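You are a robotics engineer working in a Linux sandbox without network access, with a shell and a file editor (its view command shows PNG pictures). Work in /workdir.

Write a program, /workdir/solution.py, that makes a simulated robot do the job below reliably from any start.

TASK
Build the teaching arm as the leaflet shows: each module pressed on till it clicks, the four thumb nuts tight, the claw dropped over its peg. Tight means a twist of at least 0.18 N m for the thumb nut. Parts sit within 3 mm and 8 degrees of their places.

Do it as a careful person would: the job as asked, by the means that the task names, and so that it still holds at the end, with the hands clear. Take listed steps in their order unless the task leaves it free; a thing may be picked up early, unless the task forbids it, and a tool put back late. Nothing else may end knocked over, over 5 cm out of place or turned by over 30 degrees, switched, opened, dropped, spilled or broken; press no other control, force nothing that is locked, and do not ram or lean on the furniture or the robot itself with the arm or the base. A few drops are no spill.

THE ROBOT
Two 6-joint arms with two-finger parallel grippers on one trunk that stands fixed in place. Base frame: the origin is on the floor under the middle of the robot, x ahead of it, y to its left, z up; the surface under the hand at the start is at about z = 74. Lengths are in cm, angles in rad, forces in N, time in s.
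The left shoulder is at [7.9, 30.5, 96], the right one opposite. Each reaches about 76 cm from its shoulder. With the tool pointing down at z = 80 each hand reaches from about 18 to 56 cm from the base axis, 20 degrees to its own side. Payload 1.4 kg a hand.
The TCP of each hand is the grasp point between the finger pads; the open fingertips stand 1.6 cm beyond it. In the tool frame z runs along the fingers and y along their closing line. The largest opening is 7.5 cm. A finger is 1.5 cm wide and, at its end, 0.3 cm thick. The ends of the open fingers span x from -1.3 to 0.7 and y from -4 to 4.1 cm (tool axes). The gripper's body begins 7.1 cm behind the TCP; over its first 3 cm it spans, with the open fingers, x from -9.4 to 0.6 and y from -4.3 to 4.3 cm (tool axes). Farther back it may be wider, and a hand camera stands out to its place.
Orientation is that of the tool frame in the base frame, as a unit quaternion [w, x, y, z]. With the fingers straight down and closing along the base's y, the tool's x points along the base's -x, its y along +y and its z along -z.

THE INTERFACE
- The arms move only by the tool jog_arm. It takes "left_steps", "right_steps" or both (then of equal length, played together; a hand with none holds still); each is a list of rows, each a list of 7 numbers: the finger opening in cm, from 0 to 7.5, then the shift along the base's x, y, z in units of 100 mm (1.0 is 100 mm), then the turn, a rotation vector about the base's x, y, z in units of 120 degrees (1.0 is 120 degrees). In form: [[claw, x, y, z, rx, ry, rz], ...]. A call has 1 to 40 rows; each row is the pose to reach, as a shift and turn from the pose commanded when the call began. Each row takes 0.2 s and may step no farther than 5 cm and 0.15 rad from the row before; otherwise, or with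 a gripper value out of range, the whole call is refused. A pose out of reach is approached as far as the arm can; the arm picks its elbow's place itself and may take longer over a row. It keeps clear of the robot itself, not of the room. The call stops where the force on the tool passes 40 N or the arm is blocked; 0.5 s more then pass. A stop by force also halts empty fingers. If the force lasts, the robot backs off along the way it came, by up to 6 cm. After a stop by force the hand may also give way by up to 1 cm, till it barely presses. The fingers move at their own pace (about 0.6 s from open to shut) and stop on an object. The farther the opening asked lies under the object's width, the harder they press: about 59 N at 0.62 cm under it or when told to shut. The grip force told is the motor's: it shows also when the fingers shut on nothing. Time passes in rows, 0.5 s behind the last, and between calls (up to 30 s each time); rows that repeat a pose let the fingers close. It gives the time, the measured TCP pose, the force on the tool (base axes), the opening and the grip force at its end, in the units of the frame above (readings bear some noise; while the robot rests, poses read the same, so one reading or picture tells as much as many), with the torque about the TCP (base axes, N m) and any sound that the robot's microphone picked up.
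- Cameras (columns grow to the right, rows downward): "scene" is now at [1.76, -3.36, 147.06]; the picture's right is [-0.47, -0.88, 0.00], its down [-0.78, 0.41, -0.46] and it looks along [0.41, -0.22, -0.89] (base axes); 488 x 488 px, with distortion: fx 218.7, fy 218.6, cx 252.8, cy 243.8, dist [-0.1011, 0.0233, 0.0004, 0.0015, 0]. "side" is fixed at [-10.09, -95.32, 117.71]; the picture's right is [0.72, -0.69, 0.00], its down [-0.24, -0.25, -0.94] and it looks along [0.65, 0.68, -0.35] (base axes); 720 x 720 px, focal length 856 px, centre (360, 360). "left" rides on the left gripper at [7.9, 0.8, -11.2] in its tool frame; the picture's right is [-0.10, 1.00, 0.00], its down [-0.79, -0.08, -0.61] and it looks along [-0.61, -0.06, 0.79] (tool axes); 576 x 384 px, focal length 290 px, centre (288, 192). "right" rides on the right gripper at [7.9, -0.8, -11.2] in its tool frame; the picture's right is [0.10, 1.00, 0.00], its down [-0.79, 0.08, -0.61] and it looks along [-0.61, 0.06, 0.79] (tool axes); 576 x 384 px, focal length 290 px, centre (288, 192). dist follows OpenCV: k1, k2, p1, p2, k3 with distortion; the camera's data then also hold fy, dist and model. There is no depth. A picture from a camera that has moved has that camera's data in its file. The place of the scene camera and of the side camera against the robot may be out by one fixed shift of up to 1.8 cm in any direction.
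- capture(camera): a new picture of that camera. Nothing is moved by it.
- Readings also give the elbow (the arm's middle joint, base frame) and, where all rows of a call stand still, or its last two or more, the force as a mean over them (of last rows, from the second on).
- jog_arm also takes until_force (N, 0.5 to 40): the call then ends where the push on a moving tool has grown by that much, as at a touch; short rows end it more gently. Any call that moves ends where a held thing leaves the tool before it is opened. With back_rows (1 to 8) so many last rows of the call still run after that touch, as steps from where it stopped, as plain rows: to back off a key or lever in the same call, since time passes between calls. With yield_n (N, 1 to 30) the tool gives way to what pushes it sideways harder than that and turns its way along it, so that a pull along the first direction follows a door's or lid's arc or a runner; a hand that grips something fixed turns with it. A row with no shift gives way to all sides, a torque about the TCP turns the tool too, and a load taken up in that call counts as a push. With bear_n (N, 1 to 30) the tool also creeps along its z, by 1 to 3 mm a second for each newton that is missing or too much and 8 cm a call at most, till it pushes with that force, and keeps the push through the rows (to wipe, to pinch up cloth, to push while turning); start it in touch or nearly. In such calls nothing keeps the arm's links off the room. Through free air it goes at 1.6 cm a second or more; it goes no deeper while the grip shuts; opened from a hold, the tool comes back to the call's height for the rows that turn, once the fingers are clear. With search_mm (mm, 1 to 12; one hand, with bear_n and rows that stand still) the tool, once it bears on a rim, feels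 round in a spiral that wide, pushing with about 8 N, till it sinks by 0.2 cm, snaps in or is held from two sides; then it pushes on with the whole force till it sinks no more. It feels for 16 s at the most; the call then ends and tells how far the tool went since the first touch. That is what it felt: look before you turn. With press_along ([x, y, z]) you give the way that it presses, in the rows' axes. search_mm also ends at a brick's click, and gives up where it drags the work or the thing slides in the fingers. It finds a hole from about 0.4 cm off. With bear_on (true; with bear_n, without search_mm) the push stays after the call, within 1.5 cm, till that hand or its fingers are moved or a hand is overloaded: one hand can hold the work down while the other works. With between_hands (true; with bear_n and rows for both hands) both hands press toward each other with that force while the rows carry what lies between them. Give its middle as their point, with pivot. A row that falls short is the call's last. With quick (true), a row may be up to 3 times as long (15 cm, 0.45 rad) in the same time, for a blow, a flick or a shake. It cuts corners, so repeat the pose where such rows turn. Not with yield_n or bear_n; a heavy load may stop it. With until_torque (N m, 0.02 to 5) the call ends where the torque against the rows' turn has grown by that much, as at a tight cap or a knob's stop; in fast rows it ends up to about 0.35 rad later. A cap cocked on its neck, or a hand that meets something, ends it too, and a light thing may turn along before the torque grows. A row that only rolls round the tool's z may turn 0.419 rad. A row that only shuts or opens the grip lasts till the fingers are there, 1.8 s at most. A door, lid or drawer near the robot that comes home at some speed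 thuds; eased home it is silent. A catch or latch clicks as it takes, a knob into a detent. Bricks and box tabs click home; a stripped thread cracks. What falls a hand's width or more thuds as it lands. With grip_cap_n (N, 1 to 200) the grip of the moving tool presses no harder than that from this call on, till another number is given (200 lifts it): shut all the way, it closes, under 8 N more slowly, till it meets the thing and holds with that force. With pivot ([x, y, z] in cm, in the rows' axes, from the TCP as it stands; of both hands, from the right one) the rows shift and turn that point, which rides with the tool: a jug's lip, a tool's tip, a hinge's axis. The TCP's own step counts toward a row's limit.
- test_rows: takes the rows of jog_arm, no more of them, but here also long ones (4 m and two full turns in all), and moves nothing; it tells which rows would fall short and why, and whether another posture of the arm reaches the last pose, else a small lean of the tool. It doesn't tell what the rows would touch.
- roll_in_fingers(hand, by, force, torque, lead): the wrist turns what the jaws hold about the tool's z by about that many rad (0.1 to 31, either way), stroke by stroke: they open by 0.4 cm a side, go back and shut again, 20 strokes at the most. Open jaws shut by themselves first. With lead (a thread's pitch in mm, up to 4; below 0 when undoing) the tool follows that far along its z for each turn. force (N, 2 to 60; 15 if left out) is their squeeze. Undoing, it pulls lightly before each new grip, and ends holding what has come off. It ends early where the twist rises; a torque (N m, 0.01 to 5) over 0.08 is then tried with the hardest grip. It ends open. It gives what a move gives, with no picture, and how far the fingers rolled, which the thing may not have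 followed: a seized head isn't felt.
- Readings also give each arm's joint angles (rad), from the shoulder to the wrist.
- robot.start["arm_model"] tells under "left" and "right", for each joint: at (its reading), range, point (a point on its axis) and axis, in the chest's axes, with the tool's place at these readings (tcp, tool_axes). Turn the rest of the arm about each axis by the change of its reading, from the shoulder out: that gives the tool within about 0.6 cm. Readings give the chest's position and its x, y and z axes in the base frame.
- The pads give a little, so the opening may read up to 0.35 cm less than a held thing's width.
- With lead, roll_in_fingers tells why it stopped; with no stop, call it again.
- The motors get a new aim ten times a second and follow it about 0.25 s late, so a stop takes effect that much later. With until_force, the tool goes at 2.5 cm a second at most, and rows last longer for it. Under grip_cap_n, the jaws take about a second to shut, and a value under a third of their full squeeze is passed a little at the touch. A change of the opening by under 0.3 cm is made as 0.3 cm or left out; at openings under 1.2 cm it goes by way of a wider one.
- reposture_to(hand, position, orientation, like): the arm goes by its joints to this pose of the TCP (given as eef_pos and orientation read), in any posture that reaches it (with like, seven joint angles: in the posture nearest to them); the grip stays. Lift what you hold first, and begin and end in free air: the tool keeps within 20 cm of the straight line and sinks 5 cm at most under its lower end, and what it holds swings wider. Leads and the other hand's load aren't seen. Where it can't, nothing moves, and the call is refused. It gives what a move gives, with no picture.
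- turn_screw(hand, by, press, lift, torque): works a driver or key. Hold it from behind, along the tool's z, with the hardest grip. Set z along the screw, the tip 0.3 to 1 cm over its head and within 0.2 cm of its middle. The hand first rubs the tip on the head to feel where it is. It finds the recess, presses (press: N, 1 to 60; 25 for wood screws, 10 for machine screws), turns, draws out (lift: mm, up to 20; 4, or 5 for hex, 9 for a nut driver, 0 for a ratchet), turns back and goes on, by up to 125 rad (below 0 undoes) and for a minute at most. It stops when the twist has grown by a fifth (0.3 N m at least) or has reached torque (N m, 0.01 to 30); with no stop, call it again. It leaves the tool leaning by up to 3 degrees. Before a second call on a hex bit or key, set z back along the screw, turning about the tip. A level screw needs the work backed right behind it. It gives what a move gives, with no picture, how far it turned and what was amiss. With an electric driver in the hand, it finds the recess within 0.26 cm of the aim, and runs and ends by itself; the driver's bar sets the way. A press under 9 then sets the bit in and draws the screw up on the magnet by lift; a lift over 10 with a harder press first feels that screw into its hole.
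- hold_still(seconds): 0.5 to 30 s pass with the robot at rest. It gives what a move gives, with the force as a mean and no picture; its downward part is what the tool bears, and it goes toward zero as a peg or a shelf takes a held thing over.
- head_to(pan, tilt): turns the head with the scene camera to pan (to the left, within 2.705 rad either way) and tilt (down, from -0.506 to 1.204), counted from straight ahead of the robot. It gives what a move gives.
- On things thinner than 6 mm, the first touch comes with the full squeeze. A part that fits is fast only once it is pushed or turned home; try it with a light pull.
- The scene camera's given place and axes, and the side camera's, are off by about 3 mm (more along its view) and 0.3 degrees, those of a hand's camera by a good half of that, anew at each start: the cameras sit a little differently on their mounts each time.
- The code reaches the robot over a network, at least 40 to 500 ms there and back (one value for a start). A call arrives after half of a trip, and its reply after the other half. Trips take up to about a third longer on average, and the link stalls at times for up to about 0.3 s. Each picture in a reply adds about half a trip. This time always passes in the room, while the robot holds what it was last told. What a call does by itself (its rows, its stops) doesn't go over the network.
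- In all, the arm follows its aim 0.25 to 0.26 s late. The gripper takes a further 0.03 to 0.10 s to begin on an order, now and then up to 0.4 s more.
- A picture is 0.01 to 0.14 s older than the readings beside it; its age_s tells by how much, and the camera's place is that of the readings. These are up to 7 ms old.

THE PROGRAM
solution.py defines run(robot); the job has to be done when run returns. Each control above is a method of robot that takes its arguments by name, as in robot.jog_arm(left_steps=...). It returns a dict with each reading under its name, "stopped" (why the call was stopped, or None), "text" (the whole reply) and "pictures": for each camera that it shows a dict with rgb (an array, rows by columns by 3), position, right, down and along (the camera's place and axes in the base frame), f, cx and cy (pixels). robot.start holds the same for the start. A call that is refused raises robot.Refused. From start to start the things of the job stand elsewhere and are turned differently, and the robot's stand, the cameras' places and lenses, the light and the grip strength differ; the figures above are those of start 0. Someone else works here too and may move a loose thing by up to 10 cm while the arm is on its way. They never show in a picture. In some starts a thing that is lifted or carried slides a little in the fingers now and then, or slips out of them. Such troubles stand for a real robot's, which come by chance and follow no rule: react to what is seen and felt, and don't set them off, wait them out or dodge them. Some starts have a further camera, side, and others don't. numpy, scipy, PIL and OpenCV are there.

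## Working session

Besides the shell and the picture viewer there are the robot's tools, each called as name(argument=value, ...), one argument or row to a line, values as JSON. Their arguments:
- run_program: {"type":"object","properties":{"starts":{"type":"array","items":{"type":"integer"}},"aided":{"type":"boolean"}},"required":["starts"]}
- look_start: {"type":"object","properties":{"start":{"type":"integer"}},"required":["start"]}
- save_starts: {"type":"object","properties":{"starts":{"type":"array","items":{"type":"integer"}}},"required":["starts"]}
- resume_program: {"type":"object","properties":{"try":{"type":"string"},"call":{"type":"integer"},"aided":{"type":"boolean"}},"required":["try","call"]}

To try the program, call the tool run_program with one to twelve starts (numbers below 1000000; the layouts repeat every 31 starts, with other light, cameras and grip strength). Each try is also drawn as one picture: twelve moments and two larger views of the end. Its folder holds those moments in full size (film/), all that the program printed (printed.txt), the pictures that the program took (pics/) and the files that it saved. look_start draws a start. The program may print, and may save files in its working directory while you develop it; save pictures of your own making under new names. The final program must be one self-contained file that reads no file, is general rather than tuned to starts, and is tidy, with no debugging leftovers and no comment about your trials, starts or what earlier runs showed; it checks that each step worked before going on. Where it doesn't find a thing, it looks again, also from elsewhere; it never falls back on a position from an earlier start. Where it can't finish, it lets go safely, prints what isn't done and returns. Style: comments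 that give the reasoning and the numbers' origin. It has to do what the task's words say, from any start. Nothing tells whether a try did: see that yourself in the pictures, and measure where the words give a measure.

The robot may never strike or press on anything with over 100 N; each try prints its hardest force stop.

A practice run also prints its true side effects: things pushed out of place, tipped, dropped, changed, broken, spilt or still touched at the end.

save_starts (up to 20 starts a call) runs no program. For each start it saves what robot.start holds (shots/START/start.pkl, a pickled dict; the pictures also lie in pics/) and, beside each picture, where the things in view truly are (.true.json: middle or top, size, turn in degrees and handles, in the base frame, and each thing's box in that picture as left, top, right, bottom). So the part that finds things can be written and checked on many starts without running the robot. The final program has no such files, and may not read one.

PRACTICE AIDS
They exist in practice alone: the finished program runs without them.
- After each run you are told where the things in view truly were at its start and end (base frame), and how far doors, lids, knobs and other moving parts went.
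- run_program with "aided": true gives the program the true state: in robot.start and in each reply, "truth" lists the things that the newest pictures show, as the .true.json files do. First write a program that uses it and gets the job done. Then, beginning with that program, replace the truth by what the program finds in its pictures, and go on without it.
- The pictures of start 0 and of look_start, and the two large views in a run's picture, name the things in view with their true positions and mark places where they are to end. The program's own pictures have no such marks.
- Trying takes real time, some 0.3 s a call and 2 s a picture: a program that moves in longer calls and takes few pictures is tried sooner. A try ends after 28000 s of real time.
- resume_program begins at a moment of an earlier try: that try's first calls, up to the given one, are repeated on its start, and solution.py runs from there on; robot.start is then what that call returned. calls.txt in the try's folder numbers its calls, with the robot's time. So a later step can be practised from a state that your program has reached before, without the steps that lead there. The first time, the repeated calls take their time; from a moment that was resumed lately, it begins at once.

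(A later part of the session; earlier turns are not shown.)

```bash
cd /workdir; sed -n 270,485p src/h_job.py
```

```text
    def at(self, heading):
        """The tool's pose; while the nut stands high there is room to take it lower down."""
        seat = raised(self.part.seat, max(self.height(), 0) / 2)
        return self.swing.at(move(self.world['base'].pose, seat[:3, 3]), heading)

    def arc(self, end):
        """The rows that swing the hand on to this heading."""
        count = int(np.ceil(abs(end - self.heading) / self.swing.stride))
        headings, self.heading = np.linspace(self.heading, end, count + 1), end
        return self.arm.rows_for(self.at(headings), self.FRICTION)

    def see(self):
        """Takes a picture; returns how far the hand is from where it should be."""
        world, arm = self.world, self.arm
        world.kalman.loosen(self.nut, spread6(.005, .05, .1, 0))
        world.kalman.loosen(arm.tool, spread6(.08, .08, .25, .25))
        world.kalman.loosen(world['base'], spread6(.1, 0, 0, .6))
        view = arm.capture()
        world.confirm(arm, view, world.study(arm, view), world['base'])
        log('  nut %.2f'%self.height(), 'F', arm.force, 'off', fmt(step_between(self.at(self.heading), arm.tool.pose)), 'base', world['base'].pose[:2, 3], '%.1f'%(yaw_of(world['base'].pose) / DEG), 'offset', arm.offset / DEG)   #DEV
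        return np.linalg.norm(step_between(self.at(self.heading), arm.tool.pose)[:3])

    def come_in(self):
        """Comes along the fingers from free air, which shows what the commands are off by."""
        arm = self.arm
        arm.steer(back(self.at(self.heading), 4.5), back(self.at(self.heading), 2.5), stride=1.2)
        arm.steer(self.at(self.heading), free=False)

    def return_to(self, heading):
        """Opens, swings back and sees that the fingers stand on either side of the nut's axis.

        A tilted fingertip reaches down beside the nut only with one corner, so half a centimetre
        off it would squeeze the nut's rim and ride up on it.
        """
        arm = self.arm
        rows = self.arc(heading)
        arm.jog([arm.aim] + rows[1:] + rows[-1:], self.OPEN, quick=True)
        for attempt in range(6):
            miss = self.see()
            if miss > .8 or miss > .35 and attempt == 2:
                self.come_in()
                continue
            arm.offset += .6 * (arm.aim - arm.q - arm.drag - arm.offset)
            if miss < .35:
                return
            arm.steer(self.at(heading), free=False)
        raise Setback('the fingers do not come to stand beside it')

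    def turn_to(self, heading, force, **manner):
        """Grips and turns; returns the twist at the end. The squeeze is full 0.62 cm under."""
        arm, rows = self.arm, self.arc(heading)
        opening = self.WIDTH - .62 * force / self.squeeze
        arm.jog(rows[:1] + rows + rows[-1:], [self.OPEN] + [opening] * (len(rows) + 1), quick=True,
                **manner)
        log('  turned', 'tq', arm.torque, 'grip', arm.squeeze, arm.gap, 'F', arm.force, 'off', fmt(step_between(self.at(self.heading), arm.tool.pose)))   #DEV
        return arm.torque[2]

    def stroke(self):
        """One long turn with a light grip; returns whether the nut may have come to its seat.

        Pads that slip on it for long would walk off it, so a rising twist ends the turn.
        """
        arm, low = self.arm, self.height() < .2
        self.return_to(self.swing.first)
        try:
            twist = self.turn_to(self.swing.last, 27, **({'until_torque': .12} if low else {}))
        except Stopped:
            turned = yaw_of(arm.tool.pose @ inv(self.at(self.middle)))
            log('  stopped at', round(turned / DEG), 'tq', arm.torque, 'grip', arm.squeeze, arm.gap, 'F', arm.force)   #DEV
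            self.heading = self.middle + turned
            return True
        return arm.squeeze < 7 or low and twist > self.FREE

    def prove(self):
        """Turns on in small steps with a firmer grip; returns whether it twice reads tight."""
        self.return_to(self.middle + 15 * DEG)
        twists = [0, self.turn_to(self.middle + 5 * DEG, self.firm)]
        if self.arm.squeeze < self.firm / 4:
            self.nut.found = False
            raise Setback('the fingers have missed it')
        while sorted(twists)[-2] < self.TIGHT and len(twists) < 9 and self.heading > self.swing.last:
            if len(twists) > 3 and max(twists) < self.FREE:
                break
            self.arm.jog(self.arc(self.heading - 5 * DEG)[1:])
            twists.append(self.arm.torque[2])
        log('  prove', self.firm, np.array(twists), self.arm.squeeze)   #DEV
        twist = sorted(twists)[-2]
        # In between, it is the pads that slip.
        self.firm += 8 * (.22 < twist < self.TIGHT)
        return twist >= self.TIGHT

    def run_down(self):
        sweep, unproved = self.swing.first - self.swing.last, 0
        # Twice the six turns of the thread are allowed for.
        for _ in range(int(24 * np.pi / sweep)):
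            # The pictures give the height to about a turn of the 1 mm thread.
            unproved += sweep * (self.height() < .13)
            if self.stroke() or unproved > 2 * np.pi:
                unproved = 0
                if self.prove():
                    return True
        return False

    def visit(self, work):
        """Comes to the nut, does the work and draws back."""
        self.see()
        try:
            self.come_in()
            return work()
        finally:
            # Opening before anything else, as the least turn back would slacken it.
            self.arm.opening = self.OPEN
            let_go(self.arm, self.OPEN, 3.5)

    def run(self):
        """A nut can bind short of its seat and be free again after it has been let go.

        So it has to prove tight on a further visit, and on three if it still looks high.
        """
        for _ in range(4):
            if not self.visit(self.run_down):
                break
            if all(self.visit(self.prove) for _ in range(1 if self.height() < .07 else 3)):
                return
        raise Setback('it does not get tight')


# ---------------------------------------------------------------- the job

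class Job:
    def __init__(self, robot):
        self.robot, self.world = robot, World(robot)
        self.chance, self.failures = np.random.default_rng(0), 0
        # Each hand's full squeeze, the arm that last moved, and the latest grip with its gap.
        self.squeeze, self.last_arm, self.grip, self.gap = {}, None, None, 0.
        self.done = []

    @property
    def troubles(self):
        """The last two come of sums on a picture or a plan that has nothing in it."""
        return Setback, self.robot.Refused, ValueError, IndexError

    def whim(self, count):
        return self.chance.uniform(0, .5 * min(self.failures, 3), count)

    # ---- getting about

    def park(self, arm):
        side = np.sign(arm.foot[1])
        T = pose((30, 42 * side, 99), tool_axes(20 * DEG * side, 5 * DEG))
        if np.linalg.norm(step_between(T, arm.tool.pose)[:3]) > 11:
            travel(self.world, arm, arm.inverse(T))

    def bring(self, arm, q, opening=None):
        for other in self.world.arms:
            if other is not arm:
                self.park(other)
        travel(self.world, arm, q, opening)
        self.last_arm = arm

    def view_of(self, arm, spot, **how):
        """A picture of a spot, or None if the arm can't get one."""
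        q = vantage(self.world, arm, np.array(spot, float), **how)
        if q is None:
            return None
        self.bring(arm, q, WIDEST)
        return arm.capture()

    # ---- finding

    def survey(self):
        """Finds the base, then photographs the table to both sides of it."""
        world = self.world
        right, left = world.arms
        for y in (-12, -35, 5, -55):
            view = self.view_of(right, (50, y, TABLE_Z))
            world.take_tint(right, [view])
            merit, T = world.sight_base(right, view)
            if merit > .25:
                break
        else:
            raise Setback('the base is not to be seen')
        shots = [(right, view)]
        for arm, offsets in ((right, ((14, -8), (16, -32), (-6, -14), (-6, -34))),
                             (left, ((0, 0), (14, 16), (16, 36), (-6, 14), (-6, 36)))):
            for offset in offsets:
                view = self.view_of(arm, (*(T[:2, 3] + offset), TABLE_Z))
                shots += [(arm, view)] if view else []
        world.survey(shots)
        for name in SOUGHT:
            if not world[name].known:
                try:
                    self.seek(world[name])
                except Setback as setback:
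                    print(f'{setback}; it will be sought again later')

    def seek(self, thing):
        """Looks for a lost thing: around its last place from several sides, then everywhere."""
        world = self.world
        thing = next(t for t in thing.chain()[::-1] if not t.found)
        base, last = world['base'].pose[:3, 3], thing.pose[:3, 3]
        views = []
        if last.any():
            views = [(last, 17, 0), ((*last[:2], TABLE_Z), 23, .6), ((*last[:2], TABLE_Z), 23, -.6)]
        spots = [base + (dx, dy, 0) for dx in (-14, 2, 18) for dy in (-42, -21, 0, 21, 42)]
        spots.sort(key=lambda spot: np.linalg.norm(spot - last))
        views += [(spot, 20, swing) for swing in (0, .6) for spot in spots]
        log('SEEK', thing.name, last)   #DEV
        for spot, height, swing in views:
            shot = self.look_at(spot, height=height, swing=swing)
            if not shot:
                continue
            if thing.name in ('base', 'tray'):
                found = world.relock(*shot, thing) or world.find(thing, [shot])
            else:
                found = world.relock(*shot, thing) or world.find(thing, [shot], range(6), ASTRAY)
```

```bash
cd /workdir; cat src/g_plan.py
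```

```text
# ---------------------------------------------------------------- keeping clear

def finger_points():
    sections = np.array(FINGER_SECTIONS)[::-1]
    points = []
    for z in (1.65, 1.1, .5, -.2, -1, -1.9, -2.9, -4, -5, -6, -7.1):
        x0, x1, thickness = (np.interp(z, sections[:, 0], sections[:, k]) for k in (1, 2, 3))
        count = int(np.ceil((x1 - x0) / (.7 - .12 * z))) + 1
        points += [(x, y, z) for x in np.linspace(x0, x1, count) for y in (0, thickness)]
    return np.array(points)


FINGER_POINTS = finger_points()
# Balls (x, y, z, radius) around the fingers' heel, the gripper's body, the wrist, the camera's
# strut and the camera, sized from side views of the hand.
HAND_BALLS = np.array([(-9., y, -5.9, .8) for y in np.linspace(-4.5, 4.5, 7)]
                      + [(x, y, -8.8, 1.8) for x in (-7.8, -4.4, -1.) for y in (-2.8, 0, 2.8)]
                      + [(-4.4, 0, z, 3.8) for z in (-11.5, -15, -19)]
                      + [(x, 0, -13., 1.2) for x in (1, 3.5)]
                      + [(x, y, z, 1.75) for x, z in ((6.3, -13.3), (8.2, -12.3)) for y in (-1, 1)])
PLATFORM = Shape([box(ANY, (-12, 15.5), 90., (82, 92))])       # what the arms are bolted to


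def clearance(world, arm, qs, opening, ignore=(), floor=TABLE_Z):
    """The free space around the arm and its load at each set of joint angles, less a margin."""
    qs = np.atleast_2d(qs)
    local = np.vstack([(FINGER_POINTS + [0, opening / 2, 0]) * [1, side, 1] for side in SIDES]
                      + [HAND_BALLS[:, :3]])
    radii = np.r_[np.zeros(2 * len(FINGER_POINTS)), HAND_BALLS[:, 3]]
    # The margin allows for the tool being turned by 2 degrees; its lean is known three times better.
    margins = .04 * np.linalg.norm(local - [0, 0, 1.], axis=1)
    radii = radii + margins
    if arm.held:
        skin = move(arm.held.local, arm.held.shape.skin()[0][::4])
        local, radii = np.vstack([local, skin]), np.r_[radii, np.full(len(skin), .1)]
    points = move_each(arm.true_pose(qs) @ arm.tool.local, local)
    joints = arm.skeleton(arm.bent(qs))[1]
    links = np.array([[1, 0, 0], [.5, .5, 0], [.25, .75, 0], [0, 1, 0], [0, 0, 1]]) @ joints[:, 2:]
    points, radii = np.concatenate([points, links], 1), np.r_[radii, np.full(5, 6.)]
    free = points[..., 2] - floor
    free[:, :len(margins)] += .67 * margins
    obstacles = [(t.shape, t.pose) for t in world.known(ignore) if t is not arm.held]
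    for shape, T in obstacles + [(PLATFORM, np.eye(4))]:
        inside = (points - T[:3, 3]) @ T[:3, :3]
        near = np.maximum(shape.low - inside, inside - shape.high).max(-1) < radii + 4
        if near.any():
            free[near] = np.minimum(free[near], shape.distance(inside[near]))
    return np.minimum((free - radii).min(1), 4)


def lifted(arm, q, level):
    """Joint angles with the tool raised to this level, drawn in where the reach needs it."""
    T = arm.true_pose(q)
    inward = unit((arm.foot - T[:3, 3]) * [1, 1, 0])
    shifts = np.outer(np.arange(0, 25, 1.5), inward) + UP * max(0, level - T[2, 3])
    options = arm.joints_for(pose(shifts) @ T @ arm.tool.local)
    return options[np.argmax(arm.room(options) > min(.08, arm.room(q) - .01))]


def travel(world, arm, goal, opening=None):
    """Moves to joint angles by the lowest of a few routes that keeps well clear of everything."""
    opening = arm.opening if opening is None else opening
    width = arm.gap if arm.held else max(opening, arm.gap)
    if not np.isfinite(goal).all():
        raise Setback('the arm cannot reach that far')
    heights = arm.true_pose([arm.q, goal])[:, 2, 3]
    routes = [[arm.q, goal]] + [[arm.q, lifted(arm, arm.q, level), lifted(arm, goal, level), goal]
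                                for level in heights.min() + np.array([3, 6, 9, 13, 17, 22, 28])]
    best = None
    for route in routes:
        if not (arm.room(np.array(route)) >= min(0, *arm.room(np.array([arm.q, goal])))).all():
            continue
        path = np.array([route[0]] + [q for a, b in zip(route, route[1:])
                                      for q in arm.between(a, b, 1.2)])
        # Loose parts may have been moved unseen, so the way should also stay above the tallest.
        free = np.transpose([clearance(world, arm, path, width, floor=TABLE_Z + tallest)
                             for tallest in (0, 4.5)])
        if (free < np.minimum(0, free[[0, -1]].min(0)) - .1).any():
            continue
        hops = np.linalg.norm(np.diff(arm.true_pose(path)[:, :3, 3], axis=0), axis=1)
        run = np.r_[0, np.cumsum(hops)][:, None]
        # The ends may be tight, but the way has to open out from them.
        wanted = np.minimum(2.5, np.minimum(free[0] + .15 * run, free[-1] + .15 * (run[-1] - run)))
        shortfall = (wanted - free).max()
        if best is None or shortfall < best[0] - .1:
            best = shortfall, path, free
        if shortfall < .3:
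            break
    if best is None:
        raise Setback('there is no clear way')
    _, path, free = best
    # The arm trails its aim and cuts corners, so it goes slowly where there is little room.
    rows, k = [], 0
    while k < len(path) - 1:
        k = min(k + int(np.clip(free[max(0, k - 3):k + 5].min(), 1, 3.5)), len(path) - 1)
        rows.append(path[k])
    arm.jog(rows + rows[-1:], opening)
    # At rest in free air the command lies within a few millimetres of the reading.
    reading = arm.forward(arm.q)
    limit = spread6(.4, .4, 1.5, 1.5)
    lag = np.clip(step_between(reading, arm.forward(arm.aim)), -limit, limit)
    arm.aim = arm.inverse(nudged(reading, lag))
    arm.drag = np.clip(4 * (goal - path[max(0, len(path) - 5)]), -arm.STICTION, arm.STICTION)
    arm.offset = arm.aim - arm.q - arm.drag


def vantage(world, arm, spot, height=23., swing=0., slant=0):
    """Joint angles that show the hand camera a spot, a little short of where the fingers hide it.

    The tool is that high above the table and heads away from the shoulder, turned by swing; it is
    tilted by about slant degrees.
    """
    way = (spot - arm.foot)[:2]
    for rise, tilt in itertools.product((0, 6), (0, 10, 20, 30, -10, -20, 40)):
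        R = tool_axes(np.arctan2(way[1], way[0]) + swing, (slant + tilt) * DEG)
        eye, sight = R @ arm.camera.local[:3, 3], R @ about(1, -28 * DEG) @ UP
        length = (TABLE_Z + height + rise + eye[2] - spot[2]) / -sight[2]
        q = arm.joints_for(pose(spot - length * sight - eye, R))
        if arm.room(q) > .1 and clearance(world, arm, q, WIDEST)[0] > 2:
            return q
    return None


# ---------------------------------------------------------------- choosing grips

PAD = np.array([-.4, 0, .9])        # the middle of a fingertip's pad, in the tool frame
FIRST_TURN = -50 * DEG              # what a nut is turned by before it is let go
BRUSH, BRUSH_COST = -.35, 5.        # as a last resort, a finger may nudge a neighbour this far

# The closing direction in degrees (None: any), the place and width between the pads, the least
# height of the fingertips, the best height of the pads and the top of the faces that they press,
# all in the part's frame; then what speaks against the hold, how much of the width is a boss that
# the pads may miss, and how much wider the fingers open.
Hold = collections.namedtuple('Hold', 'closing x y width floor best top cost boss spare',
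                              defaults=[0., 0., 2.4])
# Who takes a part how, how it is turned on arrival, and how far the fingers open at each end.
Plan = collections.namedtuple('Plan', 'cost arm grip spin opening release')


class Part:
    """How a part goes on: onto what, where, how deep it slides in, and how it can be held."""

    def __init__(self, name, host, place, depth, clicks, holds):
        self.name, self.host, self.seat, self.depth = name, host, pose(place), depth
        self.kind, self.clicks = name.rstrip(' 1234'), clicks
        self.holds = [Hold(*hold) for hold in holds]


# In the leaflet's order. A depth is the height of the wall, peg or stud that the part goes over.
PARTS = [
    Part('board', 'base', (6.79, 3.02, 1.4), .5, True,
         [(0, 0, 0, 5.6, .65, 0, 1.35), (90, 0, 0, 4., .65, 0, 1.35, .4)]),
    Part('battery', 'base', (6.79, -3.79, 1.4), .5, False,
         [(0, 0, 0, 5.6, .7, 0, 1.8), (90, 0, 0, 3., .7, 0, 1.8, .4)]),
    Part('servo', 'base', (-4.21, 0, 1.4), .5, True,
         [(0, 0, 0, 4., .9, 2.2, 3.5), (90, 0, 0, 2., .9, 2.2, 3.5, .4)]),
    Part('radio', 'board', (1.39, 0, 1.7), .7, True,
         [(0, 0, 0, 1.4, .3, 0, 1.9), (90, 0, 0, 2.4, .3, 0, 1.9, .4)]),
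    *[Part(f'spacer {n + 1}', 'base', (x, y, 1.4), 5., False, [(None, 0, 0, 1.4, 1., 2.6, 3.8)])
      for n, (x, y) in enumerate(STUDS)],
    # On its stand the fingertips can reach below the deck; on the table they have to touch that.
    Part('deck', 'base', (-4.2, 0, 5.2), 1.2, False,
         [hold for floor, cost in ((-.6, 0), (0, .5)) for hold in
          [(90, 0, 0, 5.2, floor, 0, .54, cost)] + [(0, x, y, 2.2, floor, 0, .54, cost + .4)
                                                    for x in (-4.5, 4.5) for y in (-3.8, 3.8)]]),
    *[Part(f'nut {n + 1}', 'base', (x, y, 5.8), .58, False, [(None, 0, 0, 2.5, .25, 0, 1.2)])
      for n, (x, y) in enumerate(STUDS)],
    Part('disc', 'servo', (0, 0, 4.42), .82, True, [(None, 0, 0, 5.2, .25, 0, 1.3)]),
    Part('shoulder', 'disc', (0, 0, 1.3), .88, True,
         [(0, 0, 0, 4.2, .5, 1.8, 3.35), (90, 0, 0, 2.85, .5, 2.1, 3., .4, .45)]),
    Part('upper', 'shoulder', (0, 0, 3.4), .88, True,
         [(0, 0, 0, 3., .3, 1., 5.75), (90, 0, 0, 3., .5, 2.5, 5.75)]),
    Part('elbow', 'upper', (0, 0, 5.8), .88, True,
         [(0, 0, 0, 3.2, .4, 1.5, 2.65), (90, 0, 0, 2.45, .4, 1.7, 2.3, .4, .5)]),
    # For its peg the fingers open less than the block under it is long, so they can't catch that.
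    Part('forearm', 'elbow', (0, 0, 2.7), .88, True,
         [(90, .3, 0, 2.4, .25, 0, 1.75), (0, 0, 0, 1.36, 1.85, 0, 2.6, .4, 0, 1.1)]),
    Part('head', 'forearm', (0, 0, 1.75), .88, True,
         [(90, 0, 0, 2.6, .3, 1.3, 2.35), (0, .24, 0, 2.7, .4, 1.6, 2.2, .4, .5)]),
    Part('claw', 'forearm', (7.5, 0, .45), .88, False,
         [(90, -.2, 0, 3.35, .3, 0, 2.), (0, 0, 0, 3., 1.25, 0, 2., .4)]),
]


class Grip:
    """One way to hold a part: the tool's pose in the part's frame, and the hold that it uses.

    The pads come to the hold's faces turned by skew, and find the part that much wider; they go so
    far beyond its middle. They sit high enough for the hand to clear the table in each of the
    given ways for the part to lie. Rolled by a quarter turn, they close on its top and bottom.
    """

    TIPS = np.array([[-.9, 0, 1.65], [.4, 0, 1.65]])

    def __init__(self, shape, hold, heading, tilt, skew=0., beyond=0., rests=(0,), roll=0.):
        self.shape, self.hold, self.heading, self.tilt, self.skew = shape, hold, heading, tilt, skew
        self.faces = about(2, heading) @ about(0, roll)         # its y is the closing line
        R = tool_axes(heading + skew, tilt) @ about(2, roll)
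        self.centre = np.array([hold.x, hold.y, (hold.floor + hold.top) / 2])
        for rest in rests:
            up = RESTS[rest][2]
            ground, top = shape.extent(up)
            floor, best, top = ((ground + .25, self.centre @ up, top - .1) if rest
                                else (hold.floor, hold.best, hold.top))
            tips = ((self.TIPS - PAD) @ (up @ R)).min()
            # Tilted far, the hand has to take hold higher up to keep camera and heel off the table.
            hand = ((HAND_BALLS[:, :3] - PAD) @ (up @ R) - HAND_BALLS[:, 3]).min()
            height = max(best, floor - tips)
            shallow = max(0, min(ground + .45 - hand, top - .75 - tips) - height)
            self.centre += up * (height + shallow - self.centre @ up)
        self.pose = pose(self.centre - R @ PAD + beyond * about(2, heading + skew)[:, 0], R)
        self.width = hold.width
        if skew:
            skin = shape.skin()[0] - self.centre
            near = (skin[:, 2] > tips) & (np.linalg.norm(skin[:, :2], axis=1) < hold.width / 2 + 1)
            self.width = max(hold.width, 2 * abs(skin[near] @ R[:, 1]).max() + .1)
        # The more the tool is tilted, the flatter the camera sees a joint and the more a push slides.
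        slants = np.arctan2(*-(RESTS[list(rests), 2] @ R)[:, [0, 2]].T)
        self.cost = 2.5 * ((slants - 10 * DEG) ** 2).max() + hold.cost + 6 * abs(skew)
        # Met askew, a part swings away about its near corner. It springs out of the fingers if
        # that leaves them only its top edge or the rim of a boss.
        short = abs(hold.width / 2 * abs(np.sin(skew)) - beyond)
        self.cost += (20 if hold.boss else 3) * short + (8 if skew else 2) * shallow

    @property
    def standoff(self):
        """How far the tool has to draw back for its fingertips to be 2 cm clear of the part."""
        distances = np.arange(4.5, 12, .5)
        tips = move(self.pose, np.outer(1.65 - distances, UP))
        return distances[np.argmax(self.shape.distance(tips) > 2)]


def back(T, distance):
    """A tool's pose drawn back along its fingers."""
    return T @ pose(-UP * distance)


@functools.cache
def grips_of(part, fitting):
    """The grips for fitting a part, or those for merely moving it, which may be rougher."""
    grips = []
    for hold, tilt in itertools.product(part.holds, [*range(-20, 51, 5), 53, 55, 56, 57]):
        round_hold = hold.closing is None
        rough = tilt > 50 and not (fitting or round_hold or part.kind == 'deck')
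        grips += [Grip(SHAPES[part.kind], hold, heading * DEG, tilt * DEG, skew * DEG, beyond)
                  for heading in (range(0, 360, 15) if round_hold
                                  else (hold.closing + 90, hold.closing + 270))
                  for skew in (range(-36, 37, 9) if rough else [0])
                  for beyond in ((0, .2, .4) if skew else [0])]
    costs = np.array([grip.cost for grip in grips]) * (1 if fitting else .3)
    return grips, np.array([grip.pose for grip in grips]), costs


@functools.cache
def toppled_grips(part, rests):
    """The grips that serve both of two ways to lie: closing level, and tilted 55 degrees at most."""
    shape, ups, grips = SHAPES[part.kind], RESTS[list(rests), 2], []
    ways = [(hold, heading, tilt, 0) for hold in part.holds for heading in range(0, 360, 90)
            for tilt in range(-180, 180, 5) if hold.closing is None or (heading - hold.closing) % 180]
    end_to_end = Hold(0, 0, 0, shape.high[2], 0, 0, shape.high[2], 1.)
    ways += [(end_to_end, heading, 90, roll) for heading in range(0, 360, 5) for roll in (-90, 90)]
    for hold, *angles in ways:
        heading, tilt, roll = np.radians(angles)
        R = tool_axes(heading, tilt) @ about(2, roll)
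        if abs(ups @ R[:, 1]).max() < .1 and (ups @ R[:, 2]).max() < -.57:
            grips.append(Grip(shape, hold, heading, tilt, rests=rests, roll=roll))
    return (grips, np.array([grip.pose for grip in grips]).reshape(-1, 4, 4),
            .3 * np.array([grip.cost for grip in grips]))


def strain(arm, poses, rise):
    """How awkward it is to go straight up by rise from these tool poses; inf if impossible."""
    qs = np.array([arm.joints_for(raised(poses, height)) for height in (-.5, rise)])
    room = arm.room(qs).min(0)
    cost = (np.maximum(.3 - room, 0) * 6) ** 2 + .3 * np.nan_to_num(qs[0, ..., 4:] ** 2).sum(-1)
    return np.where(room > .05, cost, np.inf)


def hand_room(world, arm, thing, poses, grip, rise, spares):
    """The widest of these extra openings with which the hand has room, and how much it has."""
    poses = [*poses, *(back(poses[-1], d) for d in (1.5, 3, 5)),
             *(raised(poses[0], h) for h in (rise / 2, rise))]
    qs = arm.joints_for(np.array(poses))
    if not np.isfinite(qs).all():
        return None, -1
    for spare in spares:
        opening = min(grip.width + min(spare, grip.hold.spare), WIDEST)
        free = clearance(world, arm, qs, opening, ignore=[thing],
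                         floor=TABLE_Z - .3 * (grip.hold.floor == 0)).min()
        if free > .05:
            break
    return opening, free


def room_to_pick(world, arm, thing, source, grip):
    return hand_room(world, arm, thing, [source @ grip.pose], grip, 3.5, (2.4, 1.6, 1.1))


def plan_move(world, part, source, target, fitting, whim):
    """The easiest arm and grip for taking a part from one pose to another: a Plan, or None.

    whim(n) gives random costs, so that a fresh attempt does not repeat a grip that failed.
    """
    thing, rests = world[part.name], (rest_of(source), rest_of(target))
    grips, poses, costs = toppled_grips(part, rests) if any(rests) else grips_of(part, fitting)
    rise = part.depth + 2 if fitting else 2.5
    ends = pose(yaw=np.array([0, FIRST_TURN] if fitting and part.kind == 'nut' else [0.]))
    # A part that is round all over may arrive turned any way.
    any_way = part.kind in ROUND and not rests[1]
    spins = pose(yaw=np.arange(0, 360, 15 if any_way else 360) * DEG)
    options = []
    for arm in world.arms:
        cost = strain(arm, source @ poses, 3.5) + costs + whim(len(grips))
        able = np.flatnonzero(np.isfinite(cost))
        for spin in spins if len(able) else []:
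            there = strain(arm, (target @ spin @ ends)[:, None] @ poses[able], rise).mean(0)
            options += [(c, arm, grips[k], spin) for c, k in zip(cost[able] + there, able)
                        if np.isfinite(c)]
    best, checked = None, {}
    for cost, arm, grip, spin in sorted(options, key=lambda option: option[0])[:400]:
        if best and cost > best.cost:
            break
        if (arm, grip) not in checked:
            checked[arm, grip] = room_to_pick(world, arm, thing, source, grip)
        opening, free = checked[arm, grip]
        if free < BRUSH:
            continue
        release, free_there = hand_room(world, arm, thing, target @ spin @ ends @ grip.pose, grip,
                                        rise, (1.4, .9))
        cost += .6 * (grip.width + grip.hold.spare - opening)
        cost += 3 * max(0, .2 - min(free, free_there)) + (free < 0) * (BRUSH_COST - 20 * free)
        if free_there > 0 and (not best or cost < best.cost):
            best = Plan(cost, arm, grip, spin, opening, release)
    return best


def free_spots(world, thing, rest=0):
    """Poses of a thing that lies in this way on bare table, before and beside the base."""
    shape, y = thing.shape, world['base'].pose[1, 3]
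    places = np.array([(x, y + dy, TABLE_Z) for x in range(33, 58, 4) for dy in range(-32, 33, 4)])
    free = np.min([t.shape.distance(move(inv(t.pose), places + UP))
                   for t in world.known(but=[thing])], 0)
    places = places[free > min(shape.radius + 2, free.max() - 1)]
    places += UP * np.ptp(shape.extent(RESTS[rest][2])) / 2
    turns = about(2, np.arange(0, 360, 30) * DEG) @ RESTS[rest]
    return pose(places[:, None], turns).reshape(-1, 4, 4) @ pose(-shape.middle)


def rough_costs(world, grips, spots, end=None, rise=3.5, usable=lambda arm, grip: True):
    """For each spot the least cost of having a part there, and at the pose end in the same grip."""
    (grips, poses, costs), least = grips, np.full(len(spots), np.inf)
    for arm in world.arms:
        cost = costs if end is None else costs + strain(arm, end @ poses, rise)
        best = [k for k in np.argsort(cost) if np.isfinite(cost[k]) and usable(arm, grips[k])][:14]
        if best:
            through = strain(arm, spots[:, None] @ poses[best], 3.5) + cost[best]
            least = np.minimum(least, through.min(1))
    return least


def plan_stopover(world, part, source, target, whim):
    """A spot on the table by way of which a part reaches its seat with ease.

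    The hand takes a new grip there, or the other hand takes over. Returns the cost of the second
    move, the spot and the plan of the first move, or None.
    """
    spots = free_spots(world, world[part.name])
    total = (.5 * rough_costs(world, grips_of(part, False), spots, source) + whim(len(spots))
             + rough_costs(world, grips_of(part, True), spots, target, part.depth + 2))
    found = []
    for k in np.argsort(total)[:60:3]:
        first = np.isfinite(total[k]) and plan_move(world, part, source, spots[k], False, whim)
        second = first and plan_move(world, part, spots[k], target, True, whim)
        if second:
            found.append((second.cost + .2 * first.cost, spots[k], first))
        if len(found) == 3:
            break
    return min(found, key=lambda option: option[0], default=None)


def plan_righting(world, part, source, whim, may_turn=True):
    """The spot and plan for tipping a toppled part a quarter turn nearer to upright, or None.

    The hand comes tilted one way and leaves tilted the other. Where the part points the wrong way
    for that, the plan only lays it down turned round, on a spot from which it can go on.
    """
    thing, rest = world[part.name], rest_of(source)
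    news = [*(range(1, 5) if rest == 5 else [0])] + may_turn * [rest]
    for least, new in itertools.product((0, BRUSH) if may_turn else (.1,), news):
        def roomy(arm, grip):
            return room_to_pick(world, arm, thing, source, grip)[1] > least

        spots = free_spots(world, thing, new)
        total = rough_costs(world, toppled_grips(part, (rest, new)), spots, source, usable=roomy)
        if 0 < new < 5:
            total += rough_costs(world, toppled_grips(part, (new, 0)), spots)
        for k in np.argsort(total + whim(len(spots)))[:200:7]:
            plan = np.isfinite(total[k]) and plan_move(world, part, source, spots[k], False, whim)
            if plan and (least == BRUSH or plan.cost < BRUSH_COST) and (
                    not new or plan_righting(world, part, spots[k], whim, False)):
                return spots[k], plan
    return None


class Swing:
    """How a hand swings about a nut's axis: clockwise from the first heading to the last.

    Upright, the hand reaches only the near studs; the farther it is tilted, the wider the circle
    that the wrist has to go round.
    """

    HOLD = Hold(None, 0, 0, 2.5, .35, 0, 0)         # with the fingertips well above the deck

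    def __init__(self, arm, tilt):
        self.arm, self.grip = arm, Grip(SHAPES['nut'], self.HOLD, 0, tilt)
        # The lagging joints cut that circle by about 2 mm at this many radians a row.
        self.stride = 18.5 * DEG * min(1, np.sqrt(.25 / np.sin(tilt)))
        self.first = self.last = 0.

    def at(self, place, heading):
        return pose(place, yaw=heading) @ self.grip.pose

    def lay_out(self, world, nut, place, opening, crook):
        """Finds the widest range with room for the hand and the elbow crooked at least so far."""
        way = place - self.arm.foot
        headings = np.arctan2(way[1], way[0]) + np.arange(100, -101, -5) * DEG
        qs = self.arm.joints_for(self.at(place, headings))
        able = (self.arm.room(qs) > .08) & (self.arm.crook(qs) > crook)
        if able.sum() > 6:
            able[able] = clearance(world, self.arm, qs[able], opening, ignore=[nut]) > 0
        runs = [list(run) for ok, run in itertools.groupby(range(len(able)), able.item) if ok]
        self.first, self.last = headings[max(runs, key=len, default=[0])][[0, -1]]
        return self.first - self.last > 29 * DEG

    def seconds(self):
        """The time for six turns; each stroke takes 3.5 s more for the fingers and a picture."""
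        sweep = self.first - self.last
        return 12 * np.pi / sweep * (.4 * sweep / self.stride + 3.5)


def plan_swing(world, nut, place, opening, last_arm):
    """The swing that runs a nut down soonest, with a bent elbow and little tilt if it can."""
    for crook in (Arm.STRETCHED + .05, .35, 0):
        swings = [Swing(arm, tilt * DEG) for arm in world.arms for tilt in range(5, 56, 5)]
        swings = [swing for swing in swings if swing.lay_out(world, nut, place, opening, crook)]
        if swings:
            return min(swings, key=lambda swing: swing.seconds() + 130 * swing.grip.tilt ** 2
                       + 12 * (swing.arm is not last_arm))
    raise Setback('no hand has room to turn it')
```

```bash
cd /workdir; cat src/f_world.py
```

```text
# ---------------------------------------------------------------- finding and following things

TRAY_SLOTS = {f'{kind} {n + 1}': pose((7.5 - 5 * n, y, TRAY_TOP))
              for kind, y in (('spacer', 2.8), ('nut', -2.8)) for n in range(4)}
# Large and many-coloured things are sought first, so that small ones can't be seen in them.
SOUGHT = ['base', 'tray', 'deck', 'board', 'battery', 'radio', 'disc', 'forearm', 'upper',
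          'claw', 'shoulder', 'servo', 'elbow', 'head']
PLATEAUS = {'tray': TRAY_TOP, 'stand': STAND_TOP, 'base': BASE_TOP, 'deck': .55}
# The kit is laid out with its x to the robot's right, give or take 45 degrees.
LAID_OUT = about(2, np.arange(-145, -30, 11) * DEG)
ALL_ROUND = about(2, np.arange(0, 360, 12) * DEG)
SHOVED = about(2, np.arange(-48, 49, 8) * DEG)
HALF_TURN = pose(yaw=np.pi)
FLAT_STEPS = [0, 1, 5]          # the ways in which a thing can move on a level surface
SLIDE = np.array([.4, .03, .4, DEG, 10 * DEG, DEG])     # a usual slide between the pads (tool axes)
# The share of a thing's expected edges that shows when it is where it is thought to be is
# about 0.8, and under 0.4 when it is not.
SURE, LIKELY, ASTRAY = .6, .5, .45


def best_pose(evidence, shape, poses, spread, rounds=5, views=1):
    """The best of the poses in the given pictures, bettered by ever smaller random steps.

    spread gives the steps' axes and sizes, a row for each. Returns a merit (1: the whole shape
    shows in its own colours, in that many views at least) and the pose.
    """
    def score(poses, thinning=1):
        return sum(np.array(e.score(shape, poses, thinning)) for e in evidence)

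    if len(poses) > 100:
        rough = np.concatenate([score(poses[i:i + 500], 5)[0] for i in range(0, len(poses), 500)])
        poses = poses[np.argsort(-rough)[:100]]
    chance, middle = np.random.default_rng(0), pose(shape.middle)
    for size in .65 ** np.arange(rounds + 1):
        scores = score(poses)
        best, (gain, shown, whole) = poses[scores[0].argmax()], scores[:, scores[0].argmax()]
        steps = size * chance.normal(size=(40, len(spread))) @ spread
        steps[0] = 0
        poses = np.array([nudged(best @ middle, step) for step in steps]) @ inv(middle)
    return gain / 3 / max(shown, .8 * views * whole / len(evidence)), best


class World:
    """The arms and the things on the table, kept up to date from hand-camera pictures."""

    def __init__(self, robot):
        self.kalman = Filter()
        self.arms = [Arm(robot, side, self.kalman) for side in ('right', 'left')]
        self.things = {name: Thing(self.kalman, name)
                       for name in SOUGHT + ['leaflet', 'stand'] + list(TRAY_SLOTS)}
        for name, slot in TRAY_SLOTS.items():
            self[name].rest_on(self['tray'], slot, spread6(.04, .02, .5, 0))
        self['stand'].rest_on(self['deck'], pose(-UP * STAND_TOP), spread6(.05, 0, 0, 1))

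    def __getitem__(self, name):
        return self.things[name]

    def known(self, but=()):
        return [t for t in self.things.values() if t.known and t not in but]

    def family(self, thing):
        """The thing and all that stands on it."""
        return [t for t in self.things.values()
                if t is thing or t.found and thing in t.chain() and t.name != 'stand']

    def ground(self, places):
        """The height of the level surface under each place."""
        level = np.full(len(places), TABLE_Z)
        for thing in self.known():
            if thing.name in PLATEAUS:
                inside = (abs(move(inv(thing.pose), places)[:, :2]) < thing.shape.high[:2]).all(1)
                level[inside] = np.maximum(level[inside], thing.pose[2, 3] + PLATEAUS[thing.name])
        return level

    # ---- following

    def study(self, arm, view):
        """Updates all from a picture; returns how well it bears out each thing that it shows."""
        things = [t for t in self.known() if t.name not in ('leaflet', 'stand')]
        supports = {}
        while True:
            others = self.known(but=things)
            step, drop, edges = fit_edges(self.kalman, view, arm.camera, things, lambda: [
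                (t.shape, t.pose) for t in others] + arm.hand_items())
            for thing, found in edges.items():
                thing.edge_weight = found.trust.sum()
            clear = {t: e.support() for t, e in edges.items() if t.edge_weight > 8}
            supports.update(clear)
            astray = [t for t in clear if clear[t] < ASTRAY]
            if not astray:
                self.kalman.settle(drop)
                self.edges = edges; snap(self, arm, view, supports)     #DEV
                return supports
            self.kalman.shift(-step)
            things = [t for t in things if t not in astray]

    def shown(self, thing, supports):
        return max(supports.get(t, 0) for t in self.family(thing))

    def confirm(self, arm, view, supports, thing):
        """Makes sure that the picture shows the thing, and what it stands on, where they are."""
        for doubted in dict.fromkeys([thing.chain()[-1], thing]):
            if self.shown(doubted, supports) >= SURE:
                continue
            if self.relock(arm, view, doubted) or self.find(doubted, [(arm, view)]):
                supports = self.study(arm, view)
            elif self.shown(doubted, supports) < LIKELY:
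                doubted.found = False
                raise Setback(f'the {doubted.name} is not where it was')
        for stray, support in supports.items():
            near = np.linalg.norm(stray.pose[:3, 3] - arm.tool.pose[:3, 3]) < 25
            if support < .25 and near and stray.parent is None and stray is not thing:
                if not self.relock(arm, view, stray):
                    self.find(stray, [(arm, view)])

    def follow_held(self, arm, view):
        """As study, allowing that the thing in the hand has slid along the pads."""
        thing, before = arm.held, self.kalman.save()
        supports = self.study(arm, view)
        # With too few of its edges in sight, a wrong place would do as well as the right one.
        if thing not in supports:
            return supports
        if supports[thing] < max(SURE, .88 * thing.support):
            best, least, most = self.kalman.save(), max(SURE - .05, supports[thing] + .04), 0
            # Its weight draws it straight down, and edges are caught from half such a step off.
            for fall, roll in itertools.product((0, .7, 1.4, 2.1), (0, 12 * DEG, -12 * DEG)):
                self.kalman.restore(before)
                pad = PAD - fall * arm.tool.pose[2, :3] * [1, 0, 1]
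                thing.local = pose(pad, about(1, roll)) @ pose(-PAD) @ thing.local
                self.kalman.loosen(thing, SLIDE)
                slid = self.study(arm, view)
                support = slid.get(thing, 0)
                log('   slide', fall, round(roll / DEG), fmt(step_between(before[1][self.kalman.members.index(thing)]['local'], thing.local)), round(float(support), 2), round(float(thing.edge_weight)), 'least %.2f' % least)   #DEV
                if support > least and support * thing.edge_weight > most:
                    best, most, supports = self.kalman.save(), support * thing.edge_weight, slid
                if supports[thing] > SURE:
                    break
            self.kalman.restore(best)
        thing.support = supports[thing]
        return supports

    # ---- searching

    def evidence(self, arm, view, but=()):
        return Evidence(view, arm.camera.pose,
                        [(t.shape, t.pose) for t in self.known(but)] + arm.hand_items())

    def whole_shape(self, thing):
        family = self.family(thing)
        if len(family) == 1:
            return thing.shape
        return Shape([solid for t in family for solid in t.shape.placed(inv(thing.pose) @ t.pose)])

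    def may_lie_at(self, spots):
        """Whether spots are within an arm's 76 cm, and not at the leaflet with its white margin."""
        reach = np.min([np.linalg.norm((spots - arm.foot)[:, :2], axis=1) for arm in self.arms], 0)
        free = (reach < 77) & (spots[:, 0] > 20)
        if self['leaflet'].known:
            x, y, _ = move(inv(self['leaflet'].pose), spots).T
            free &= (x < 0) | (abs(y) > 23)
        return free

    def search(self, thing, evidence, turns, level, near=None):
        """Where the thing shows best in the pictures, lying at this level; and how well."""
        shape = self.whole_shape(thing)
        cell = .3 + .06 * shape.radius
        height = level + np.ptp(shape.extent(turns[0, 2])) / 2
        spots = np.vstack([e.spots(shape, height) for e in evidence])[:, :2]
        spots = cell * np.unique((spots / cell).round(), axis=0)
        spots = np.c_[spots, np.full(len(spots), height)]
        keep = self.may_lie_at(spots)
        if near is not None:
            keep &= np.linalg.norm((spots - near)[:, :2], axis=1) < 2.5
        if thing.name not in PLATEAUS:
            keep &= abs(self.ground(spots) - level) < .1
        if not keep.any():
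            return 0, None
        poses = pose(spots[keep, None], turns).reshape(-1, 4, 4) @ pose(-shape.middle)
        return best_pose(evidence, shape, poses, np.diag(spread6(.6 * cell, 0, 0, 6))[FLAT_STEPS])

    def relock(self, arm, view, thing):
        """Catches a thing that is a little farther off than its edges can be followed."""
        spread = spread6(1, .3 if thing.parent else 0, 0, 8)
        saved, shape = self.kalman.save(), self.whole_shape(thing)
        axes = thing.parent.pose[:3, :3] if thing.parent else np.eye(3)
        steps = np.diag(np.hypot(spread, spread6(0, .3, 0, 0))) @ np.kron(np.eye(2), axes.T)
        poses = np.array([nudged(thing.pose, step)
                          for step in np.random.default_rng(0).normal(size=(400, 6)) @ steps])
        _, T = best_pose([self.evidence(arm, view, self.family(thing))], shape, poses, steps / 2)
        seen = inv(arm.camera.pose) @ T
        self.kalman.loosen(thing, spread)
        self.kalman.loosen(arm, .1 * np.array(arm.ERROR_SPREAD))
        thing.found = True
        thing.insist(arm.camera, seen, [.2, .2, .6] + [4 * DEG] * 3)
        support = self.shown(thing, self.study(arm, view))
        log('   relock', thing.name, round(float(support), 2), thing.pose[:3, 3], rest_of(thing.pose), round(yaw_of(thing.pose) / DEG))   #DEV
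        if support < SURE:
            self.kalman.restore(saved)
        return support >= SURE

    def guesses(self, thing, evidence, rests, near):
        """The poses in which the pictures' colours may show a lost thing that lies flat."""
        shape = self.whole_shape(thing)
        levels = {TABLE_Z} | {round(t.pose[2, 3] + PLATEAUS[t.name], 1) for t in self.known()
                              if t.name in PLATEAUS and thing.name not in ('base', 'tray')}
        if thing.name == 'deck':
            levels = {TABLE_Z, TABLE_Z + STAND_TOP}
        # A part of the base may look like its other end, but a shove turns it only so far.
        turns = SHOVED @ thing.pose[:3, :3] if thing.name == 'base' else ALL_ROUND
        for rest, level in itertools.product(rests, levels):
            merit, T = self.search(thing, evidence, turns @ RESTS[rest], level, near)
            if merit > .2:
                yield T
                middle = pose(move(T, shape.middle))
                for quarter in range(1, 4) if thing.name != 'base' else []:
                    turned = middle @ pose(yaw=quarter * np.pi / 2) @ inv(middle) @ T[None]
                    yield best_pose(evidence, shape, turned,
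                                    np.diag(spread6(.3, 0, 0, 2))[FLAT_STEPS], rounds=3)[1]

    @staticmethod
    def propped_guesses(thing, evidence, near):
        """As guesses, for a thing that leans on another at any angle."""
        shape, chance = thing.shape, np.random.default_rng(0)
        for _ in range(12):
            turns = Rotation.random(1500, chance).as_matrix()
            poses = pose(near + .4 * chance.normal(size=(1500, 3)), turns) @ pose(-shape.middle)
            _, T = best_pose(evidence, shape, poses, np.diag(spread6(.4, .4, 12, 12)), rounds=7)
            near = (near + move(T, shape.middle)) / 2
            yield T

    @staticmethod
    def shortlist(thing, shape, evidence, poses):
        """The guesses that cover the most of the thing's colours, each only once."""
        gains = [sum(e.cover(shape, e.to_camera @ T) for e in evidence) for T in poses]
        kept = []
        for k in np.argsort(gains)[::-1]:
            # Of poses that look just alike, it is in the one that is the least turn from its last.
            T = max(poses[k] @ look_alikes(thing.kind), key=lambda T: (T * thing.pose)[:3, :3].sum())
            steps = [step_between(T, other) / spread6(1, .5, 15, 50) for other in kept]
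            if gains[k] > .5 * max(gains) and all(abs(step).max() > 1 for step in steps):
                kept.append(T)
        return kept[:1 + 3 * len(evidence)]

    def find(self, thing, shots, rests=(0,), least=SURE, near=None, propped=False):
        """Searches pictures (arm, view) for a thing that has been moved and lies in such a way.

        Colours tell little of black from grey, or of the height; so the edges judge each guess.
        """
        saved = best = self.kalman.save()
        thing.found, evidence, most = False, [], (0, 0)
        for arm, view in shots:
            arm.recall(view)
            evidence.append(self.evidence(arm, view))
        poses = list(self.guesses(thing, evidence, rests, near))
        poses += self.propped_guesses(thing, evidence, near) if propped else []
        for T in self.shortlist(thing, self.whole_shape(thing), evidence, poses):
            self.kalman.restore(saved)
            level = len(shots) == 1 and lean_of(T) < .1 and T[2, 3] < TABLE_Z + .1
            thing.rest_on(None, T, spread6(1, .05, .5, 6) if level else spread6(.6, .35, 5, 6))
            verdict = self.weigh(thing, shots, evidence)
            if verdict > most:
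                best, most = self.kalman.save(), verdict
        found = most[1] >= least
        self.kalman.restore(best if found else saved)
        if found and lean_of(thing.pose) < 5 * DEG and thing.pose[2, 3] < TABLE_Z + .25:
            thing.insist(None, thing.shape.on_table(thing.pose), spread6(9, .05, .5, 90))
        return found

    def weigh(self, thing, shots, evidence):
        """Fits a guess to the pictures; returns a score to compare it by, and its mean support."""
        for arm, view in shots[1:]:
            arm.recall(view)
            self.study(arm, view)
        shown, edges, colours = [], 0, 0
        for (arm, view), e in zip(shots, evidence):
            arm.recall(view)
            supports = self.study(arm, view)
            shown.append(self.shown(thing, supports))
            edges += sum((supports[t] - ASTRAY) * t.edge_weight
                         for t in self.family(thing) if t in supports)
            colours += e.cover(self.whole_shape(thing), inv(arm.camera.pose) @ thing.pose)
        support = sum(shown) / max(1, np.count_nonzero(shown))
        log('   trial', thing.name, rest_of(thing.pose), thing.pose[:3, 3], round(yaw_of(thing.pose @ pose(R=RESTS[rest_of(thing.pose)].T)) / DEG), 'lean %.0f' % (np.arccos((RESTS[:, 2] @ thing.pose[2, :3]).max()) / DEG), 'support %.2f edges %.1f colours %.0f' % (support, edges, colours))   #DEV
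        # For a true guess the colours' sum is some forty times that of the edges.
        return edges + colours / 40, support

    def read_peg(self, arm, view, disc):
        """Only its small peg shows how the round disc is turned, so that takes a near picture."""
        to_camera = inv(arm.camera.pose)
        poses, fits = disc.pose @ pose(yaw=np.arange(-90, 90, 4) * DEG), []
        for T in to_camera @ poses:
            edges = Edges(view, [(DISC_PEG, T), (DISC_BODY, T)], 0, to_camera @ pose(UP * TABLE_Z), 3)
            if edges.count:
                edges.system(T, .7)
            fits.append(edges.support() if edges.count else 0)
        T = poses[np.argmax(np.roll(fits, -1) + 2 * np.array(fits) + np.roll(fits, 1))]
        if T[1, 0] > 0:
            T = T @ HALF_TURN
        log('   peg', round(yaw_of(disc.pose) / DEG), round(yaw_of(T) / DEG))   #DEV
        if abs(step_between(disc.pose, T)[5]) > 4.5 * DEG:
            disc.rest_on(None, T, spread6(.2, .05, .5, 5))
            self.study(arm, view)

    # ---- the first look round

    @staticmethod
    def take_tint(arm, views):
        """Takes the table's colour from the pictures' top rows, which show little else."""
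        tint = np.median(np.vstack([view.features[:100:3, ::3] for view in views]), (0, 1))
        arm.table_tint = arm.table_tint + tint
        for view in views:
            view.features -= tint

    def sight_base(self, arm, view):
        arm.recall(view)
        base = self['base']
        return self.search(base, [self.evidence(arm, view, but=[base])], LAID_OUT, TABLE_Z)

    def place_leaflet(self, evidence):
        """It stands behind the base, facing the robot: table shows round its foot, but not in it."""
        origin = self['base'].pose[:3, 3] + [0, -50, 0]
        places = origin + np.moveaxis(np.mgrid[0:55:.5, 0:100:.5, 0:1][..., 0], 0, -1)
        bare = np.max([e.shows_table(places) for e in evidence], 0)
        rim = np.mgrid[-2.75:8:.5, -23.5:24, 0:1].reshape(3, -1).T
        inward = np.minimum(rim[:, 0], LEAFLET_WIDTH / 2 - abs(rim[:, 1]))
        rim, inward = rim[inward < 3], inward[inward < 3]
        x, y, z, yaw = np.mgrid[8:35, 32:69, 0:1, -14:15:2].reshape(4, -1)
        poses = pose(np.c_[x, y, z], yaw=yaw * DEG)
        rows, columns, _ = (2 * move_each(poses, rim)).round().astype(int).T
        T = poses[(np.sign(inward) @ bare[rows, columns]).argmin()]
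        self['leaflet'].rest_on(None, pose(origin) @ T, np.zeros(6))
        for e in evidence:
            e.explain([(self['leaflet'].shape, self['leaflet'].pose)])

    def survey(self, shots):
        """Finds every thing from pictures (arm, view) of the whole table."""
        base, lying = self['base'], spread6(1, .02, .1, 6)
        # The base's known shape first tells each arm how far off its readings are.
        for arm in self.arms:
            views = [view for owner, view in shots if owner is arm]
            self.take_tint(arm, views)
            finds = [self.sight_base(arm, view) for view in views]
            order = np.argsort([-merit for merit, _ in finds])
            merit, T = finds[order[0]]
            log('base merits', arm.side, np.array([m for m, _ in finds]))   #DEV
            if merit > .15:
                arm.recall(views[order[0]])
                seen = inv(arm.camera.pose) @ T
                if not base.known:
                    base.rest_on(None, T, spread6(10, .02, .1, 60))
                base.insist(arm.camera, seen, [.6, .6, 2.] + [6 * DEG] * 3)
                for k in order:
                    arm.recall(views[k])
                    self.study(arm, views[k])
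        evidence = []
        for arm, view in shots:
            arm.recall(view)
            evidence.append(self.evidence(arm, view))
        self.place_leaflet(evidence)
        for name in SOUGHT[1:]:
            thing = self[name]
            level = TABLE_Z + (STAND_TOP if name == 'deck' else 0)
            finds = [self.search(thing, [e], LAID_OUT, level) for e in evidence]
            # A look-alike seldom shows at the same spot from elsewhere.
            finds = [best_pose(evidence, self.whole_shape(thing), T[None],
                               np.diag(lying)[FLAT_STEPS] / 2, rounds=2, views=2)
                     for merit, T in finds if merit > .2]
            merit, T = max(finds, key=lambda find: find[0], default=(0, None))
            thing.merit = round(float(merit), 2)   #DEV
            if merit > 0:
                before = self.known()
                thing.rest_on(None, T, lying)
                for e in evidence:
                    e.explain([(t.shape, t.pose) for t in self.known(but=before)])
        for arm, view in shots:
            arm.recall(view)
            for thing, support in self.study(arm, view).items():
                thing.support = max(thing.support, support)
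        log('survey', {n: (getattr(self[n], 'merit', 0), round(float(self[n].support), 2)) for n in SOUGHT})   #DEV
        for name in SOUGHT[1:]:
            self[name].found &= self[name].support > ASTRAY
```

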